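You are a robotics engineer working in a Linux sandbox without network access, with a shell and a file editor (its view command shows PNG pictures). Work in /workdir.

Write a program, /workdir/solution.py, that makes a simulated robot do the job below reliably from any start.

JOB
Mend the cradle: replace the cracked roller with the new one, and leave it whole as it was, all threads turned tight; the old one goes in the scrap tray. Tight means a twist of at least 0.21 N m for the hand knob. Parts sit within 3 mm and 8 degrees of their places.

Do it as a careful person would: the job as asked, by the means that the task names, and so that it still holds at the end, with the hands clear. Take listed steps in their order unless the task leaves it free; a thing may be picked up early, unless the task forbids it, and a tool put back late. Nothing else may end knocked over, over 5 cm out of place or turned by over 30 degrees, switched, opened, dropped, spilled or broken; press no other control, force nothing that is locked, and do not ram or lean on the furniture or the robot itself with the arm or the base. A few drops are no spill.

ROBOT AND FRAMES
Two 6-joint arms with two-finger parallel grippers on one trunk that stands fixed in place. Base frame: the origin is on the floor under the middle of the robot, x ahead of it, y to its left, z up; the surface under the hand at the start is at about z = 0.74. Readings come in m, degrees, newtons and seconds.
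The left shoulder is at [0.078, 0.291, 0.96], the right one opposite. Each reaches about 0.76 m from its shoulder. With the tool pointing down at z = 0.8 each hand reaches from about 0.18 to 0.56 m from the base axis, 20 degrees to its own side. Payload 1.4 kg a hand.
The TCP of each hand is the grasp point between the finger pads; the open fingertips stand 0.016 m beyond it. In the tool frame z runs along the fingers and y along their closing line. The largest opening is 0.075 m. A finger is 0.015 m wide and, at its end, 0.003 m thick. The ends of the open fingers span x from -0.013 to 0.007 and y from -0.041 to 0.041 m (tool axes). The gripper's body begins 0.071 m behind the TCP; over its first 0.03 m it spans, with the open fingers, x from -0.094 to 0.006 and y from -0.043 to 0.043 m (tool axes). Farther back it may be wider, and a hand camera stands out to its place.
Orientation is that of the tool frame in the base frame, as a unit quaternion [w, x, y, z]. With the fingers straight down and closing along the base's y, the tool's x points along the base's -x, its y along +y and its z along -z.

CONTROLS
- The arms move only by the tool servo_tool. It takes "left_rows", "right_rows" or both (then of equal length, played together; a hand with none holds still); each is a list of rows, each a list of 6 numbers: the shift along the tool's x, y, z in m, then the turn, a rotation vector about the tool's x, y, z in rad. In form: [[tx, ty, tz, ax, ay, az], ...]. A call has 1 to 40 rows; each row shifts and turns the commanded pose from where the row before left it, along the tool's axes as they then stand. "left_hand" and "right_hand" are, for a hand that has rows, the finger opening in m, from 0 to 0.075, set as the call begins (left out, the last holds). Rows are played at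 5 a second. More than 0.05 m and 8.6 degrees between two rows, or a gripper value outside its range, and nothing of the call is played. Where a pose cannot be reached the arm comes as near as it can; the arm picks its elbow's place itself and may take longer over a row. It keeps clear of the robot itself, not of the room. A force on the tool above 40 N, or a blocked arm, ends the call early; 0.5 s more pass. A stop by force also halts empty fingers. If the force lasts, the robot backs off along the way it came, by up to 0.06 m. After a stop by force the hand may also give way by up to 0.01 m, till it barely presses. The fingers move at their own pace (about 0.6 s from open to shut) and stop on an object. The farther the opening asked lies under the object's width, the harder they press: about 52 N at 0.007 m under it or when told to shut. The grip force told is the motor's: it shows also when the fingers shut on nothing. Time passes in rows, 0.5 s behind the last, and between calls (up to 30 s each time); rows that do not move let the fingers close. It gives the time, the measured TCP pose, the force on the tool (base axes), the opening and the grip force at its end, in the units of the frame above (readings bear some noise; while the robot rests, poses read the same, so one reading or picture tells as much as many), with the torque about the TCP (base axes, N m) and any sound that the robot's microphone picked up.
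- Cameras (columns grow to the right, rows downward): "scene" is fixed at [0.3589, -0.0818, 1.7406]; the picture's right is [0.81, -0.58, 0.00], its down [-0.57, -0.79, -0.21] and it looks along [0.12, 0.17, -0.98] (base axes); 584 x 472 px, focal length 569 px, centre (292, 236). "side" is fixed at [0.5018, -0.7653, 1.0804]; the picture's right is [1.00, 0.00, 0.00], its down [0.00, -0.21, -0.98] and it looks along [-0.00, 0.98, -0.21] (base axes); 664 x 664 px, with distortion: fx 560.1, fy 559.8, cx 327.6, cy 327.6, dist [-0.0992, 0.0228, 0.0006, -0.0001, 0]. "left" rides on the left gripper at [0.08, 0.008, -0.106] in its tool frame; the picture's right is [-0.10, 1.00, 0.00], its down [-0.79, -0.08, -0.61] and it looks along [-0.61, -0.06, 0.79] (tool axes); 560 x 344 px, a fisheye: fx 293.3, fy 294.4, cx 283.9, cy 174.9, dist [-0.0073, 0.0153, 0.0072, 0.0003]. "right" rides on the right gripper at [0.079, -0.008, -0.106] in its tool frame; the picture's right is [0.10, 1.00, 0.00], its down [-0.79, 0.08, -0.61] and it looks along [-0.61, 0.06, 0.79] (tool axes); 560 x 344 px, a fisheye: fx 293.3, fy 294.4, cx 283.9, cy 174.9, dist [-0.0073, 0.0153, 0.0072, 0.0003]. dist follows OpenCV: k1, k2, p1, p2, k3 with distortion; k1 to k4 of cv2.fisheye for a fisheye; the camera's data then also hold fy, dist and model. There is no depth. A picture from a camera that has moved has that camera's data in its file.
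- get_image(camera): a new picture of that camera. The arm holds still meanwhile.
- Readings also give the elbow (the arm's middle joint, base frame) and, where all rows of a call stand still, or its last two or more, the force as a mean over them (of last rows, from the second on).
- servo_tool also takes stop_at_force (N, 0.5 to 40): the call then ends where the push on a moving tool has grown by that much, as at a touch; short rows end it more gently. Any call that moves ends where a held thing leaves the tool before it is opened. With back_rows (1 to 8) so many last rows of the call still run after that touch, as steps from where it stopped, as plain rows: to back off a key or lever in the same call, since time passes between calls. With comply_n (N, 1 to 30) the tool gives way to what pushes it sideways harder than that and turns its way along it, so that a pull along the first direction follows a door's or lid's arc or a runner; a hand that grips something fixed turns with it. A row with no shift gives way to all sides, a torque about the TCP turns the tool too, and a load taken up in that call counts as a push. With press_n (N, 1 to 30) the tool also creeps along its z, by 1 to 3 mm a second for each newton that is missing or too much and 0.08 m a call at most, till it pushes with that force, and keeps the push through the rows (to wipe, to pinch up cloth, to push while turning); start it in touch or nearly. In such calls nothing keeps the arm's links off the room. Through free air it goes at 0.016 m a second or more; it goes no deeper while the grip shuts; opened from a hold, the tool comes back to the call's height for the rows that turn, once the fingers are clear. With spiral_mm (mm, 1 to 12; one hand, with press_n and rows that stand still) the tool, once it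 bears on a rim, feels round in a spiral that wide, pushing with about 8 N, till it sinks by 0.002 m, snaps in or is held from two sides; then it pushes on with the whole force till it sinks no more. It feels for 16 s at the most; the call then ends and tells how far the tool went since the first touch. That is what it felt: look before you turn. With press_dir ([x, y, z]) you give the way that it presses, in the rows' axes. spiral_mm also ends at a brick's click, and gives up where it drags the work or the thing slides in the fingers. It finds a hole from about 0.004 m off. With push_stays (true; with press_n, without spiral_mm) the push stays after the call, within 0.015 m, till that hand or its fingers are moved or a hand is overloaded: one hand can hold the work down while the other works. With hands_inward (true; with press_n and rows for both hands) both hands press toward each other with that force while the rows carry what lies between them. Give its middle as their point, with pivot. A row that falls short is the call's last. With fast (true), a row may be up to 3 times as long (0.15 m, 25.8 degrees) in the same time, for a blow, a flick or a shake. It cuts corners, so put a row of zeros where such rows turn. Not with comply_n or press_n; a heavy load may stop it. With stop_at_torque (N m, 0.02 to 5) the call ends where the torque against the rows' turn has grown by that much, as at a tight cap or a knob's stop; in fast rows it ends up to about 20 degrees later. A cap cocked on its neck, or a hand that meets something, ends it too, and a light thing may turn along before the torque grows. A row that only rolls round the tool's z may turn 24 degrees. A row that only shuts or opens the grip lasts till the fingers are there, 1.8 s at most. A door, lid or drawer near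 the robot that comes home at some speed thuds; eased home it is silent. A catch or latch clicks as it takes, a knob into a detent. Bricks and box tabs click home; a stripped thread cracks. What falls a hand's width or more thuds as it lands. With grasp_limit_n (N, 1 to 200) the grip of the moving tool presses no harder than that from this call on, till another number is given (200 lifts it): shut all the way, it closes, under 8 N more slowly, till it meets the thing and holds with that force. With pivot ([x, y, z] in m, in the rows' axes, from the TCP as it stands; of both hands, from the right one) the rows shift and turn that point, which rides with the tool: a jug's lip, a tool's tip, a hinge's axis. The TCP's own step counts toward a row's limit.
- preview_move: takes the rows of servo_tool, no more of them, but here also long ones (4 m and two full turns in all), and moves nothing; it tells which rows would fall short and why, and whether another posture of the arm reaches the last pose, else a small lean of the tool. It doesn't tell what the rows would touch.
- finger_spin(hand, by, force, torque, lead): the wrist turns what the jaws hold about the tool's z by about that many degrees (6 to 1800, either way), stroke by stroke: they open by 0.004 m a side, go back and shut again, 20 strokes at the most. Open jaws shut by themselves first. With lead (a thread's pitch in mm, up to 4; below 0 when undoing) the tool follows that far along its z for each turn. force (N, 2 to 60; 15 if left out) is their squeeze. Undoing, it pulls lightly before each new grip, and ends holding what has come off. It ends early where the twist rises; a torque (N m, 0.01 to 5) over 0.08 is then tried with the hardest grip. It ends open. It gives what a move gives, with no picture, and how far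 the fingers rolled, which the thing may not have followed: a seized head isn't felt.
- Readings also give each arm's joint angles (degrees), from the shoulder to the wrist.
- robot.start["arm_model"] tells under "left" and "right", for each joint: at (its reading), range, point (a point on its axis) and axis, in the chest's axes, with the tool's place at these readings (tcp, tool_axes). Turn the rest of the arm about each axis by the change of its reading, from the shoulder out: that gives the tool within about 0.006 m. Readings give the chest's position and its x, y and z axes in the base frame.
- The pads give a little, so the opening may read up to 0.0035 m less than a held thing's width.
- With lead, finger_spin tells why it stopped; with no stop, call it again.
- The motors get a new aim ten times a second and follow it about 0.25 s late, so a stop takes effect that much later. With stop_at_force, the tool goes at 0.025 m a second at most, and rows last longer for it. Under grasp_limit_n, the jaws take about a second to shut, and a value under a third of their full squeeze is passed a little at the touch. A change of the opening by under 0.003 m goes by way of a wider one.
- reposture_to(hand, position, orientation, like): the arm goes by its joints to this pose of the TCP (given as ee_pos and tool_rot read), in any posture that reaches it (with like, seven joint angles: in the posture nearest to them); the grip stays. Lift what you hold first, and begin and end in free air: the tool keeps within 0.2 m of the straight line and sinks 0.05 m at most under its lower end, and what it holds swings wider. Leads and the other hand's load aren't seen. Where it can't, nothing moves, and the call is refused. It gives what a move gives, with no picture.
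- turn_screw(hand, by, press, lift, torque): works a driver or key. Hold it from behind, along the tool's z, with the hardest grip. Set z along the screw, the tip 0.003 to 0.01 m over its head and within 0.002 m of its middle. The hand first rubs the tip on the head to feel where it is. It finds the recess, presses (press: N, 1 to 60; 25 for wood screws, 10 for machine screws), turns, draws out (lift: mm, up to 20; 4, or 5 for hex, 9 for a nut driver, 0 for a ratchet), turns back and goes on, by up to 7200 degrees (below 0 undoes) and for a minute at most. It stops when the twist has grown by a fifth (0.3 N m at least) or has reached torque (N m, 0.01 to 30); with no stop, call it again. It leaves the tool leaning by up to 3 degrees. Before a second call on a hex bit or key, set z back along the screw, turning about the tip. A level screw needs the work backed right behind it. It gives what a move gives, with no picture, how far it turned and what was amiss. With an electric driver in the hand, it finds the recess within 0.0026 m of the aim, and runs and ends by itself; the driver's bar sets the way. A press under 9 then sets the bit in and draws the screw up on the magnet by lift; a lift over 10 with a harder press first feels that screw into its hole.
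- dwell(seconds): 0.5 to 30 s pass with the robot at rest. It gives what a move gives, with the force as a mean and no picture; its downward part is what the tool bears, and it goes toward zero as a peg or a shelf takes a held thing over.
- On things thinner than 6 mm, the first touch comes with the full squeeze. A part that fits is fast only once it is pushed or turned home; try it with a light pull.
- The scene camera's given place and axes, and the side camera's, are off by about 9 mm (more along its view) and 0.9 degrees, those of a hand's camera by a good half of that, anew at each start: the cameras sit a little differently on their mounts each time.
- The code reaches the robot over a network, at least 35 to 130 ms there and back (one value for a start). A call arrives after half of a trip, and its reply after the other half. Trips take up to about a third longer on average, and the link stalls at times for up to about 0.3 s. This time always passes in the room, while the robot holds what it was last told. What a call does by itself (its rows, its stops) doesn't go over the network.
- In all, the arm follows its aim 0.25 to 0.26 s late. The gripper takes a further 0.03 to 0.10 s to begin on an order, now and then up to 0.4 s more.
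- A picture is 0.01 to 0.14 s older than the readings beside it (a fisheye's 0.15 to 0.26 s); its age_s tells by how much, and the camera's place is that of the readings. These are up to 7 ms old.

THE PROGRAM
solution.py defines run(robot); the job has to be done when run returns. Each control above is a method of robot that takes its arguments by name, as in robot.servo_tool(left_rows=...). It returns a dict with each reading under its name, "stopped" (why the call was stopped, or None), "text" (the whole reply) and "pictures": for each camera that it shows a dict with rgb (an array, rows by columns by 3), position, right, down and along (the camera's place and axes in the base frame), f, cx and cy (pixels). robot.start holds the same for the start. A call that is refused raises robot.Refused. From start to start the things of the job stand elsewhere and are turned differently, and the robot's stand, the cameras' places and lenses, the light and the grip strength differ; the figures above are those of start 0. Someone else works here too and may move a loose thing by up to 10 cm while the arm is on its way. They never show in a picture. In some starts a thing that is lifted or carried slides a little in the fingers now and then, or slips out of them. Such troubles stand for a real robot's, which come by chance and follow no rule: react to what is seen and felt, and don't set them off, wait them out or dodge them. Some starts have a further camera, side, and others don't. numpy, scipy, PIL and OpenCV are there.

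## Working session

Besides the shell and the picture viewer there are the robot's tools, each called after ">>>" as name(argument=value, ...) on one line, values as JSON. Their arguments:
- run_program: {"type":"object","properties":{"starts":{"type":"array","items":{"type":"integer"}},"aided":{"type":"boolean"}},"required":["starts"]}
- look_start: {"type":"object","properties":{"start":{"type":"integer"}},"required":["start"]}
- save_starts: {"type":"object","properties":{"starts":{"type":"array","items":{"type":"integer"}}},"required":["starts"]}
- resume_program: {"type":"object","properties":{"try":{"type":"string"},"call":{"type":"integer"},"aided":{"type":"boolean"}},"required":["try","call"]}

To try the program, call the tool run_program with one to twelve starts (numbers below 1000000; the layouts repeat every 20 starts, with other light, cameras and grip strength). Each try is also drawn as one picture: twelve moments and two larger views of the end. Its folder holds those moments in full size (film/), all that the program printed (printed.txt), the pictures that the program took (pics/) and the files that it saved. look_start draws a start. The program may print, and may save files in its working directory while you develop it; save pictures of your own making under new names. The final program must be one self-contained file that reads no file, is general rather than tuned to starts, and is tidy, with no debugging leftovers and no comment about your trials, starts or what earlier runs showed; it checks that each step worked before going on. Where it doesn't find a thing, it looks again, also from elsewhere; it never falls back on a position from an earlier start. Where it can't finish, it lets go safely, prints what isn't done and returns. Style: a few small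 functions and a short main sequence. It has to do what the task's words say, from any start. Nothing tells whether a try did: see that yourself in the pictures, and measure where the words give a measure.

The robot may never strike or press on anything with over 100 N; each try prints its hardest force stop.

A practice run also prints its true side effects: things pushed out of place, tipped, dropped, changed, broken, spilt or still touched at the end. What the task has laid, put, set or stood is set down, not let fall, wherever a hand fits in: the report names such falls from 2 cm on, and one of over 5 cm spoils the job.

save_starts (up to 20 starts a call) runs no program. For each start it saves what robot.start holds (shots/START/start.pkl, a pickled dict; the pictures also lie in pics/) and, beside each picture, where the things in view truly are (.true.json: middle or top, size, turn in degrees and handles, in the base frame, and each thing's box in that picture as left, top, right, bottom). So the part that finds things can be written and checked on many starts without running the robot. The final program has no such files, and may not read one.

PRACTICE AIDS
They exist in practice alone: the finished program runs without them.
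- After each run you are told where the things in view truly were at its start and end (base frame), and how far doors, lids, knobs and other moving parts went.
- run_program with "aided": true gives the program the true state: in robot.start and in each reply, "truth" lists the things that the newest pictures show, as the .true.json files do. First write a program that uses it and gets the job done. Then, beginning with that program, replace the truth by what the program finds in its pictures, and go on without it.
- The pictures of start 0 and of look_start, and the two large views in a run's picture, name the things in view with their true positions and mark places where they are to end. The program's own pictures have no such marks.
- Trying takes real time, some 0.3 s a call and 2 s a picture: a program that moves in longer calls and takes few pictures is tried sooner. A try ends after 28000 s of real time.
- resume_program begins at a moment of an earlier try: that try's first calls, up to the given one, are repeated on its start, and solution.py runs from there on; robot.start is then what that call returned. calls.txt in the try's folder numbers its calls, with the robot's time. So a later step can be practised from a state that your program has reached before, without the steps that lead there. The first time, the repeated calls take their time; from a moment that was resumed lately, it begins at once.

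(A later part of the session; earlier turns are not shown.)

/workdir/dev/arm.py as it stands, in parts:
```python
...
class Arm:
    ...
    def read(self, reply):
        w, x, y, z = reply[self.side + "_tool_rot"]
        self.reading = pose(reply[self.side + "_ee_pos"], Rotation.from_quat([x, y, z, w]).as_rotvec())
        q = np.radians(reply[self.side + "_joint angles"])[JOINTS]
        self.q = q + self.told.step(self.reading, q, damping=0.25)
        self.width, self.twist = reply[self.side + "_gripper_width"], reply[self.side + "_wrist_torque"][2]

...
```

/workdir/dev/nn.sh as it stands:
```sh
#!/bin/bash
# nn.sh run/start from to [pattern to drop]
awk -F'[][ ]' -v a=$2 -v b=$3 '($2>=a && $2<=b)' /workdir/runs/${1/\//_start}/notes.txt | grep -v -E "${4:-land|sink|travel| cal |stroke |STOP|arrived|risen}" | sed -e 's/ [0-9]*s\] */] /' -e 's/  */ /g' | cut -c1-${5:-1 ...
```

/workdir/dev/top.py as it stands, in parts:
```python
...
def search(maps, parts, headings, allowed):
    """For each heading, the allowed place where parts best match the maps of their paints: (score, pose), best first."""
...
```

```bash
cd /workdir/runs && python3 - <<'E'
import glob,re,numpy as np
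for d in sorted(glob.glob('021_*'),key=lambda d:int(d.split('start')[1])):
    L=open(d+'/notes.txt').read().split('\n'); on=False; line=''
    for l in L:
        if 'STEP' in l: on='start_thread' in l
        if not on: continue
        if 'strokes' in l: head=d[9:]+' '+' '.join(l.split('strokes')[1].split()[:2])
        m=re.search(r'(above|down|turned).*true \[(.*?)\]',l)
        if m:
            v=np.array(m[2].split(),float)
            if m[1]=='above':
                if line: print(line)
                line=head+' |'
            e=re.search(r'(above|down) \[(.*?)\]',l)
            line+=' %s '%m[1][0]+(('est(%.1f %.1f) '%tuple(np.array(e[2].split(),float)[:2])) if e else '')+'[%.1f %.1f %.0f]'%tuple(v)
        if ' pull ' in l: line+=' p'+l.split()[-1]
    if line: print(line)
E
```

```text
3 left 0 | a est(0.1 0.7) [-0.2 -0.6 18] d est(-0.1 0.4) [0.8 -0.5 7] t [0.8 -0.5 7] p0.7
3 left 35 | a est(-0.1 -0.2) [-0.9 1.5 17] d est(-1.6 -0.2) [0.2 0.6 7] t [0.2 0.6 7] p2.2
5 left 0 | a est(0.2 0.4) [0.2 -2.7 15] d est(0.4 0.4) [0.2 -2.7 13] t [0.1 0.5 7] p0.6
5 left 25 | a est(2.2 -1.6) [-3.6 -1.4 20] d est(2.8 -2.9) [-3.9 -2.4 13] t [-8.6 -7.2 10] p15.7 p13.0 p32.8
5 left 25 | a est(-0.8 -0.1) [-2.7 -1.7 16] d est(3.3 -3.0) [-3.9 -2.4 13] t [-7.7 -7.5 11] p15.3 p12.6 p36.6
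5 left 25 | a est(-0.1 0.7) [1.4 1.1 18] d est(-1.7 -0.0) [-0.8 0.8 7] t [0.2 0.5 7] p0.8
6 right 0 | a est(0.8 0.7) [1.1 -3.0 17] d est(0.6 0.7) [0.2 -2.7 13] t [0.1 0.5 7] p0.2
6 right 0 | a est(-0.8 -0.3) [-0.1 -0.5 17] d est(1.3 -0.1) [-0.5 -1.4 13] t [0.2 0.5 7] p-0.0
8 left 0 | a est(0.4 -0.9) [-1.6 1.4 19] d est(0.0 1.2) [-0.5 -0.3 7] t [-0.5 -0.3 7] p0.3
8 left 35 | a est(-0.5 -0.4) [-2.3 0.8 17] d est(2.9 -2.3) [-5.3 -0.0 13] t [-10.3 -3.4 9] p5.6 p15.4 p23.8
8 left 35 | a est(0.4 0.2) [-5.3 -0.0 18] d est(7.0 -3.2) [-8.4 -0.9 13] t [-10.3 -3.4 9] p9.8 p7.7
9 left 0 | a est(-0.1 0.2) [-0.8 1.3 18] d est(-0.6 -0.5) [0.5 0.8 11] t [-0.4 0.4 7] p-0.1
9 right 40 | a est(0.5 -1.4) [-1.5 0.6 19] d est(5.7 2.7) [-4.9 -4.1 13] t [-3.1 -3.3 13] p8.8 p18.4 p25.8
9 right 40 | a est(-0.4 -0.7) [-1.6 -1.6 15] d est(5.0 3.4) [-3.6 -4.6 13] t [-1.9 -6.1 13] p8.1 p17.7 p29.2
9 right 40 | a est(0.0 1.8) [1.2 -0.4 18] d est(2.6 4.5) [-1.4 -4.8 13] t [-3.6 -4.6 13] p4.9 p9.6 p29.0
9 right 40 | a est(0.1 0.8) [0.2 -0.8 18] d est(-0.2 -0.5) [-0.5 1.0 7] t [-0.5 1.0 7] p0.8
10 right 0 | a est(0.3 -0.2) [0.5 -1.1 16] d est(-0.4 0.0) [-0.6 -0.2 7] t [-0.6 -0.2 7] p0.4
10 right 0 | a est(-0.4 0.4) [-0.3 -0.9 16] d est(0.5 0.1) [-0.4 0.1 7] t [-0.4 0.1 7] p-0.1
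13 left 0 | a est(0.7 0.6) [-1.1 -0.7 18] d est(-0.9 -0.3) [0.4 0.6 7] t [0.4 0.6 7] p0.6
13 right 45 | a est(0.9 0.1) [-1.2 -1.2 20] d est(0.0 1.9) [0.2 -1.4 7] t [0.2 -1.4 7] p-0.7
15 left 0 | a est(0.1 0.4) [-1.3 -1.6 17] d est(-1.0 0.4) [0.1 -1.2 7] t [0.1 -1.2 7] p0.6
15 right 5 | a est(0.3 -1.4) [-2.1 -2.3 17] d est(0.9 0.6) [-1.2 -2.8 13] t [-1.2 -2.8 13] p7.3 p15.1 p25.7
15 right 5 | a est(0.6 -0.7) [-1.3 -5.0 17] d est(3.0 2.1) [-1.3 -5.0 13] t [-1.7 -3.6 13] p8.8 p16.4 p29.2
15 right 5 | a est(0.3 0.4) [-0.2 -1.0 15] d est(-2.6 -0.0) [0.3 -0.2 7] t [0.3 -0.2 7] p0.1
16 right 5 | a est(2.0 -0.7) [2.5 -2.4 21] d est(0.1 -1.0) [0.1 -0.7 7] t [0.1 -0.7 7] p0.3
16 right 0 | a est(0.4 -0.5) [0.7 0.1 17] d est(-0.4 -0.8) [-0.1 0.7 7] t [-0.1 0.7 7] p0.4
18 left 10 | a est(0.4 0.3) [0.4 -2.8 18] d est(1.8 -0.4) [0.5 -3.8 13] t [-2.4 -4.2 13] p5.1 p15.0 p21.9
18 left 10 | a est(-0.1 -0.8) [-0.3 -4.9 17] d est(2.0 -1.6) [-0.5 -3.9 13] t [0.8 -5.7 13] p5.5 p16.1 p25.5
18 left 10 | a est(-0.1 0.2) [1.0 0.3 17] d est(-1.3 -1.1) [0.1 -0.8 7] t [0.1 -0.8 7] p0.4
18 right 10 | a est(0.8 1.4) [2.3 -1.9 19] d est(0.9 2.0) [3.3 -1.8 13] t [1.6 -4.0 13] p13.2 p15.2 p27.5
18 right 10 | a est(0.3 -0.4) [2.4 -2.9 18] d est(2.5 1.6) [2.4 -2.9 13] t [2.7 -4.9 13] p12.8 p23.6 p29.5
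18 right 10 | a est(-0.0 0.6) [0.9 0.9 15] d est(-1.4 -1.3) [-0.1 0.8 7] t [-0.1 0.8 7] p1.0
19 right 0 | a est(-0.3 -0.6) [-1.3 -2.5 15] d est(-0.3 -0.1) [-0.5 -2.0 13] t [0.4 -1.5 7] p-0.1
19 right 0 | a est(-0.6 0.4) [-0.7 0.1 18] d est(-0.9 1.1) [0.1 0.6 7] t [0.1 0.6 7] p-0.8
```

```bash
cd /workdir/runs && python3 - <<'E'
import glob,re,numpy as np
one=[];free=[]
for d in sorted(glob.glob('021_*')+glob.glob('020_*')):
    seq=[]
    for l in open(d+'/notes.txt'):
        if 'STEP' in l: step=l.split()[-1]
        if ' pull ' in l: seq.append(float(l.split()[-1])); n=l.split()[0]; continue
        if seq:
            if len(seq)==1: one.append(seq[0])
            elif len(seq)==2 or seq[2]<16: print(d,n,step,seq)
            else: free.append(seq[:3])
        seq=[]
print(len(one),np.percentile(one,[0,10,50,90,100])); free=np.array(free); print(len(free)); print(np.percentile(free,[0,5,25,50,100],axis=0))
E
cd /workdir/dev; ./nn.sh 021/18 455 640 "land|travel| hand |look|STOP|find|arriv|risen" 150 | cut -c1-170 | head -60
```

```text
020_start11 [490 scrap_old_roller [15.9, 12.4]
021_start11 [703 put_back [7.0, 2.7]
021_start8 [709 tighten [9.8, 7.7]
124 [-2.8  -1.47 -0.    1.3   2.2 ]
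75
[[ 4.6   9.6  18.  ]
 [ 5.44 12.47 23.54]
 [ 6.85 14.2  25.65]
 [ 8.2  15.6  26.9 ]
 [22.8  29.6  44.5 ]]
[459] above [-0.38 0.36 24.36 0.08 0.27 0.12] true [-6.1 0.2 25. ] yaw 0 tilt 1
[463] sink [3.67 2.14 1.43 0.36]
[465] down [18.43 17.17] true [-7.8 -2.1 19. ] yaw 0 tilt 0
[466] spiral None ["left joints allow a turn about the tool's z of: [50.0, -180.0]", 'the left tool went since the first touch: [0.0038, -0.0042, -0.0
[469] down [19.81 18.79] true [-10.1 -7.5 20. ] yaw 0 tilt 4
[480] above [ 0.51 0.78 25.78 0.07 -0.01 0.08] true [-5. -0.7 26. ] yaw 0 tilt 0
[484] sink [2.83 4.3 0.77 1.2 ]
[486] down [19.05 17.15] true [-5.8 -1.8 19. ] yaw 0 tilt 1
[487] spiral None ["left joints allow a turn about the tool's z of: [50.0, -180.0]", 'the left tool went since the first touch: [0.001, -0.0001, -0.00
[490] down [19. 18.79] true [-5.5 -3.8 20. ] yaw -1 tilt 5
[507] above [-0.32 0.42 25.5 0.12 0.06 0.03] true [-5.1 0.3 26. ] yaw 0 tilt 1
[511] sink [4.1 3.28 1.06 0.93]
[513] down [19.5 17.59] true [-5.8 -1.8 19. ] yaw 0 tilt 1
[514] spiral stopped in row 3 (left hand): it sank and bears again, or is held from two sides; the commanded pose is now the measured one ["left joint
[519] down [20.81 18.77] true [-6.2 -5.9 20. ] yaw 0 tilt 4
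[533] above [ 0.34 -0.26 25.39 0.1 -0.1 -0.19] true [-5.9 -0.8 26. ] yaw -1 tilt 1
[537] sink [4.57 2.33 0.93 0.95]
[540] down [19.08 17.78] true [-5.8 -1.8 19. ] yaw -1 tilt 0
[541] spiral stopped in row 3 (left hand): it sank and bears again, or is held from two sides; the commanded pose is now the measured one ["left joint
[547] down [19.67 18.8 ] true [-6.2 -5.9 20. ] yaw 0 tilt 4
[548] TROUBLE the keeper frame does not go into its place
[548] STEP put_back
[555] pull 8.0
[558] pull 13.5
[561] pull 26.6
[562] plan put the keeper frame aside 2.7
[572] sink [2.3 4.36 2.65 3.37 0.43 0.34]
[575] laid keeper frame dz 1.3 | truth-me [ 19. -20.] yaw -0 foot 0.740 tilt 0
[581] plan carry the keeper frame to its place 0.0
[581] take keeper frame left [ 1. 74. 30.5] tool z [-0. 0. -1.] | truth-me [ 14. -20.] yaw 1 foot 0.740 tilt 0
[590] width 0.0078 | truth-me [ 20. -18.] yaw -0 foot 0.740 tilt 0
[595] lifted | truth-me [ 24. -19.] yaw -0 foot 0.772 tilt 0
[595] plan put the keeper frame there 0.0
[610] above [-0.39 0.24 26.32 -0.12 0.1 0.2 ] true [ 1. 0.1 27. ] yaw 0 tilt 1
[618] sink [4.86 3.56 1.32 8.96 3.37 3.79 1.41 0.12]
[620] down [-0.23 -1.17] true [ 1.1 -0.9 0. ] yaw 0 tilt 0
[623] put [ 1.1 -0.9 0. ] yaw 0 tilt 0
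[623] STEP start_thread
[623] strokes left 10 -115.0 65.0
[631] width 0.0289 | truth-me [ 13. -20.] yaw -67 foot 0.740 tilt 0
[635] lifted | truth-me [ 13. -19.] yaw -67 foot 0.773 tilt 0
```

```bash
cd /workdir/dev && ls && wc -l head.py geo.py chain.py arm.py shapes.py fitting.py things.py top.py eye.py bench.py plans.py moves.py knobs.py job.py rec.py && cat mk.sh && cat head.py geo.py chain.py arm.py
```

```text
arm.py
bench.py
build.sh
bundle.py
chain.py
coll.py
dry.py
dv.py
ed.py
err.pkl
ev.py
ex1.py
ex10.py
ex11.py
ex12.py
ex13.py
ex2.py
ex3.py
ex4.py
ex5.py
ex6.py
ex7.py
ex8.py
ex9.py
exl.py
exlib.py
eye.py
f1.py
fake.py
fing.py
fitting.py
fr.pkl
fr.py
fr2.py
geo.py
hb.py
head.py
hz.py
ih.py
ik.py
job.py
k1.py
kin.py
knobs.py
l1.py
lint.py
m1.py
m2.py
mk.sh
mont.py
moves.py
nn.sh
ov.py
ovs.py
parked.pkl
plan.py
plans.py
q1.py
q2.py
r1.py
reach.py
reach2.py
rec.py
res.py
rp.py
s1.py
scenes.pkl
shapes.py
t1.py
t10.py
t11.py
t12.py
t13.py
t14.py
t15.py
t16.py
t17.py
t18.py
t2.py
t3.py
t4.py
t5.py
t6.py
t7.py
t8.py
t9.py
things.py
top.py
tr.py
u1.py
u10.py
u2.py
u3.py
u4.py
u5.py
u6.py
u7.py
u8.py
u9.py
v0.py
v012
v013
v016
v019
v020
v1.py
w1.py
w2.py
w3.py
w4.py
w5.py
w6.py
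x1.py
x2.py
x3.py
x4.py
z1.py
   10 head.py
   48 geo.py
   61 chain.py
  184 arm.py
  119 shapes.py
  160 fitting.py
  129 things.py
   90 top.py
   72 eye.py
  123 bench.py
   95 plans.py
  255 moves.py
  103 knobs.py
  152 job.py
   66 rec.py
 1667 total
./build.sh head geo chain arm shapes fitting things top eye bench plans moves knobs job rec
from contextlib import suppress
from dataclasses import dataclass, replace
from itertools import accumulate, combinations, product

import cv2
import numpy as np
from scipy import ndimage, optimize
from scipy.spatial.transform import Rotation

UP = np.array([0.0, 0.0, 1.0])

# ------------------------------------------------------------------ poses

def pose(xyz=(0, 0, 0), turn=(0, 0, 0)):
    """4x4 pose from a place and a rotation vector."""
    T = np.eye(4)
    T[:3, :3] = cv2.Rodrigues(np.array(turn, float))[0]
    T[:3, 3] = xyz
    return T


def shift(x=0.0, y=0.0, z=0.0):
    return pose((x, y, z))


def yawed(degrees):
    return pose(turn=(0, 0, np.radians(degrees)))


def pointing(towards, tilt=0.0, lean=0.0):
    """A tool that points down, tilted about its closing line towards a heading and leant sideways (degrees)."""
    return yawed(towards) @ pose(turn=np.radians([lean, -tilt, 0])) @ np.diag([-1.0, 1, -1, 1])


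def inverse(T):
    return np.linalg.inv(T)


def rotvec(T):
    return Rotation.from_matrix(T[..., :3, :3].reshape(-1, 3, 3)).as_rotvec().reshape(T.shape[:-2] + (3,))


def apply(T, points):
    return np.asarray(points) @ np.swapaxes(T[..., :3, :3], -1, -2) + (T[:3, 3] if T.ndim == 2 else T[..., None, :3, 3])


def heading(vector):
    return np.degrees(np.arctan2(vector[..., 1], vector[..., 0]))


def unit(v):
    return v / np.maximum(np.linalg.norm(v, axis=-1, keepdims=True), 1e-12)


def upright(T, z):
    """T stood level at the height z."""
    return shift(*T[:2, 3], z) @ yawed(heading(T[:, 1]) - 90)


# ------------------------------------------------------------------ kinematics

JOINTS = [0, 1, 3, 4, 5, 6]


class Chain:
    """An arm's kinematics, for one posture or many at once."""

    def __init__(self, start, side):
        model, chest = start["arm_model"][side], np.array(start["chest position"])
        self.rest, self.limits = np.radians(model["at"])[JOINTS], np.radians(model["range"])[JOINTS].T + [[0.07], [-0.07]]
        self.limits[0, 2] = np.radians(23)     # short of the straight elbow
        self.axes, self.points = unit(np.array(model["axis"])[JOINTS]), np.array(model["point"])[JOINTS] + chest
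        self.base, self.tool = np.eye(4), pose(model["tcp"] + chest, rotvec(np.array(model["tool_axes"]).T))
        self.twists = np.zeros((6, 4, 4))
        self.twists[:, :3, :3] = np.cross(np.eye(3), self.axes[:, None])
        self.twists[:, :3, 3] = np.cross(self.points, self.axes)

    def links(self, q):
        """The motion of each link from where it is in the model's posture."""
        angle = (q - self.rest)[..., None, None]
        turns = np.eye(4) + np.sin(angle) * self.twists + (1 - np.cos(angle)) * (self.twists @ self.twists)
        return np.stack(list(accumulate(np.moveaxis(turns, -3, 0), np.matmul, initial=self.base))[1:], axis=-3)

    def forward(self, q):
        return self.links(q)[..., 5, :, :] @ self.tool

    def azimuth(self, T):
        return heading(T[..., :3, 3] - self.points[0])

    def linearise(self, T, q):
        """What the tool is short of the pose T, as a shift and a turn, and each joint's effect on the tool."""
        links = self.links(q)
        now = links[..., 5, :, :] @ self.tool
        axes, points = (np.einsum("...jab,jb->...ja", links[..., :3, :3], v) for v in (self.axes, self.points))
        rates = np.concatenate([np.cross(axes, now[..., None, :3, 3] - points - links[..., :3, 3]), axes], axis=-1)
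        return np.concatenate([(T - now)[..., :3, 3], rotvec(T @ inverse(now))], axis=-1), rates

    def step(self, T, q, damping):
        """The small change of the posture q that brings the tool nearer to the pose T."""
        miss, rates = (x * np.repeat([1, 0.2], 3) for x in self.linearise(T, q))
        return np.linalg.solve(rates @ rates.T + damping ** 2 * np.eye(6), rates @ miss)

    def solve(self, T, q=None, beyond=0.0):
        """The postures that come nearest to the tool poses T, and whether they reach them. Out of reach, the
        orientation gives way first."""
        if q is None:
            q = np.radians([0, 40, 80, 50, 90, 0] + np.multiply.outer(self.azimuth(T), np.eye(6)[0] * self.axes[0, 2]))
        low, high = self.limits + [[-beyond], [beyond]]
        weight = np.repeat([1, 0.05], 3)
        for _ in range(14):
            miss, rates = (x * weight for x in self.linearise(T, q))
            if abs(miss).max() < 1e-6:
                break
            for _ in range(2):
                step = np.linalg.solve(rates @ np.swapaxes(rates, -1, -2) + 2e-6 * np.eye(6), rates @ miss[..., None])[..., 0]
                rates = rates * ~((q <= low) & (step < 0) | (q >= high) & (step > 0))[..., None]
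            q = np.clip(q + step / np.maximum(1, abs(step).max(-1, keepdims=True) / 0.5), low, high)
        return q, abs(miss).max(-1) < 2e-4


# ------------------------------------------------------------------ moving a soft arm

BACKLASH = np.radians([0.22, 0.11, 0.06, 0.14, 0.15, 0.08])  # how far a moving joint trails its own reading
OPEN = 0.075


class Trouble(Exception):
    """A step did not go as it should."""


class Arm:
    """An arm whose joints trail their command and read a few degrees off. `told` is the arm as it reads and
    `true` the arm as its camera shows it to be; `aim` is the commanded posture and `q` the one that is read."""

    def __init__(self, robot, side):
        self.robot, self.side = robot, side
        self.told, self.true = Chain(robot.start, side), Chain(robot.start, side)
        self.read(robot.start)
        self.aim, self.offset, self.unladen = self.q, np.zeros(6), np.zeros(6)
        self.opening, self.parked = OPEN, False
        self.mount = inverse(View(robot.start["pictures"][side]).pose) @ self.reading

    def read(self, reply):
        w, x, y, z = reply[self.side + "_tool_rot"]
        self.reading = pose(reply[self.side + "_ee_pos"], Rotation.from_quat([x, y, z, w]).as_rotvec())
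        q = np.radians(reply[self.side + "_joint angles"])[JOINTS]
        self.q = q + self.told.step(self.reading, q, damping=0.25)
        self.width, self.twist = reply[self.side + "_gripper_width"], reply[self.side + "_wrist_torque"][2]

    @property
    def lead(self):
        """How far each joint's command has to be ahead to move it; the shoulder's grows with its load."""
        reach = np.linalg.norm((apply(self.reading, [-0.04, 0, -0.13]) - self.told.points[0])[:2])
        return np.radians([0.4, 0.4 + 2.9 * reach, 1.1, 1.3, 1.05, 1.0])

    @property
    def slack(self):
        return np.clip(self.aim - self.offset - self.q, -self.lead, self.lead)

    @property
    def posture(self):
        return self.q - BACKLASH * self.slack / self.lead

    @property
    def pose(self):
        return self.true.forward(self.posture)

    def rows(self, before, after, pace):
        """Tool steps from one posture to another, slow enough for the shoulder and the elbow not to swing."""
        for count in range(1 + int(abs(after - before)[:3].max() / np.radians(4.5)), 400):
            poses = self.told.forward(np.linspace(before, after, count + 1))
            steps = inverse(poses[:-1]) @ poses[1:]
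            rows = np.c_[steps[:, :3, 3], rotvec(steps)]
            if (np.linalg.norm(rows.reshape(-1, 2, 3), axis=2) < [0.04, np.radians(pace)]).all():
                return rows.round(7).tolist()

    def play(self, aims, opening=None, pace=8.0, **options):
        """Command these postures in turn, at up to pace degrees a row."""
        aims = np.clip(aims, *(self.told.limits + [[-0.055], [0.055]]))
        rows = [row for before, aim in zip([self.aim, *aims], aims) for row in self.rows(before, aim, pace)]
        if opening is not None:
            self.opening = options[self.side + "_hand"] = opening
        if pace > 8.5:
            options["fast"] = True
        self.aim, self.parked = aims[-1], False
        for first in range(0, len(rows), 40):
            reply = self.robot.servo_tool(**{self.side + "_rows": rows[first:first + 40]}, **options)
            self.read(reply)
            if reply["stopped"] or "out of reach" in reply["text"]:
                self.hold()
                say("   short", np.degrees(aims[-1] - self.q))  #D
                if reply["stopped"] or abs(aims[-1] - self.q).max() > np.radians(8):
                    raise Trouble(f"the {self.side} arm {reply['stopped'] or 'fell short'}")
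                return

    def still(self):
        """Wait till the arm swings no more."""
        for _ in range(10):
            before = self.reading
            self.read(self.robot.dwell(seconds=0.5))
            if np.linalg.norm(self.reading - before) < 0.002:
                return

    def hold(self):
        """Command the posture that the arm is in, after a call that left the command somewhere else."""
        self.aim = np.clip(self.q + self.offset, *self.told.limits)
        T = self.told.forward(self.aim)
        self.read(self.robot.reposture_to(hand=self.side, position=T[:3, 3].tolist(),
                                          orientation=np.roll(Rotation.from_matrix(T[:3, :3]).as_quat(), 1).tolist(),
                                          like=np.degrees(np.insert(self.aim, 2, 0)).tolist()))

    def follow(self, postures, **options):
        """Go through these postures with each joint's command ahead by its friction."""
        lead, slack, aims = self.lead, self.slack, [self.aim] * ("opening" in options)
        for index, (before, after) in enumerate(zip([self.posture, *postures], postures)):
            slack = np.clip(slack + 30 * (after - before), -lead, lead)
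            aims += [posture + self.offset + slack * (1 + BACKLASH / lead) for posture in (before, after)[index > 0:]]
        self.play(aims, **options)

    def postures(self, poses, near=None):
        """The postures for a path of tool poses, each next to the one before."""
        return list(accumulate(poses, lambda q, T: self.true.solve(T, q, beyond=0.03)[0],
                               initial=self.q if near is None else near))[1:]

    def line(self, T, step=0.012):
        """The postures on a straight line to the tool pose T."""
        start = self.pose
        way, turn = T[:3, 3] - start[:3, 3], rotvec(inverse(start) @ T)
        count = int(max(np.linalg.norm(way) / step, np.linalg.norm(turn) / 0.1)) + 1
        return self.postures([shift(*way * s) @ start @ pose(turn=turn * s) for s in np.arange(1, count + 1) / count])

    def nudge(self, q, way, turns=(0, 0, 0)):
        """The change of the posture q that shifts the TCP a little way while joints 1, 3 and 6 turn as given."""
        rates, change = self.true.linearise(np.eye(4), q)[1][:, :3], np.zeros(6)
        change[[0, 2, 5]] = np.radians(turns)
        rest = rates[[1, 3, 4]]
        change[[1, 3, 4]] = np.linalg.solve(rest @ rest.T + 2e-4 * np.eye(3), rest @ (way - change @ rates))
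        return change

    def land(self, T, within=0.002, lever=0.02, tries=4):
        """Come down to the tool pose T in free air, till points a lever away from the TCP are near enough. The
        joints always come in the same way, so what friction then leaves over is the same each time, and is learnt."""
        via = self.line(shift(z=0.006) @ T)
        goal = self.postures([T], via[-1])[0]
        run_up, offsets, miss = self.nudge(goal, -0.006 * UP, (0.4, 0.4, 1.0)), (self.offset, self.unladen), np.inf
        for count in range(1, tries + 5):
            self.follow([*via[:-1], *(goal - run_up * rest for rest in (1, 1, 0.5, 0.15, 0, 0))])
            self.offset = np.clip(self.offset + 0.6 * self.true.step(T, self.posture, damping=0.02), -0.07, 0.07)
            if self.opening:
                self.unladen = self.offset
            short, rates = self.true.linearise(T, self.posture)
            via, before, miss = [], miss, np.linalg.norm(short * [1, 1, 0.5, lever / 2, lever / 2, lever])
            say("      land", err(self.pose, T), "q3 %.0f" % np.degrees(self.q[2]))  #D
            if miss < within or count >= tries and max(miss, -short[2]) < 0.007:
                return
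            if miss > max(0.01, 1.3 * before) or (offsets[0] - self.offset) @ rates[:, 2] > 0.017:
                break
        self.offset, self.unladen = offsets
        raise Trouble(f"something is in the way of the {self.side} hand")

    def settle(self, depth):
        """Go on down, by depth at most, till something bears the hand."""
        heights = [np.inf, self.pose[2, 3]]
        while len(heights) < 4 + depth / 0.005:
            step = self.nudge(self.q, -0.0025 * UP)
            self.play([self.aim + step, self.aim + 2 * step])
            heights.append(self.pose[2, 3])
            if heights[-3] - heights[-1] < 0.003:
                break
        say("      sink", -np.diff(heights[1:]) * 1000)  #D

    def feel_for_hole(self):
        """Press straight down and feel round in a spiral till what the fingers hold sinks in."""
        self.read(self.robot.servo_tool(**{self.side + "_rows": [[0] * 6] * 3}, press_n=6, spiral_mm=4,
                                        press_dir=(-self.pose[2, :3]).tolist()))
        say("      spiral", REC.last["stopped"], [x for x in REC.last["text"].split("\n") if ":" not in x[:26] or "spiral" in x or "touch" in x])  #D
        self.hold()

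    def rise(self, height, step=0.006):
        self.follow(self.line(shift(z=height) @ self.pose, step))

    def pull(self, least=0.0):
        """Whether what the fingers hold follows a light pull, from no lower than a height, and goes on following.
        If it does not, the pull is eased."""
        self.still()
        start = shift(z=max(least - self.pose[2, 3], 0)) @ self.pose
        for height, enough in ((0.008, 0.0025), (0.015, 0.008), (0.026, 0.016)):
            self.follow(self.line(shift(z=height) @ start, 0.004))
            self.still()
            say("   pull %.1f" % ((self.pose[2, 3] - start[2, 3]) * 1000))  #D
            if self.pose[2, 3] < start[2, 3] + enough:
                self.follow(self.line(start, 0.004))
                return False
        return True

    def grip(self, opening):
        self.play([self.aim] * 2, opening)

    def release(self, opening):
        """Stop pushing on, or bearing, what the fingers hold, and open them."""
        slack, self.offset = self.slack, self.unladen
        self.play([self.q + self.offset + 0.5 * slack])
        self.grip(opening)
```

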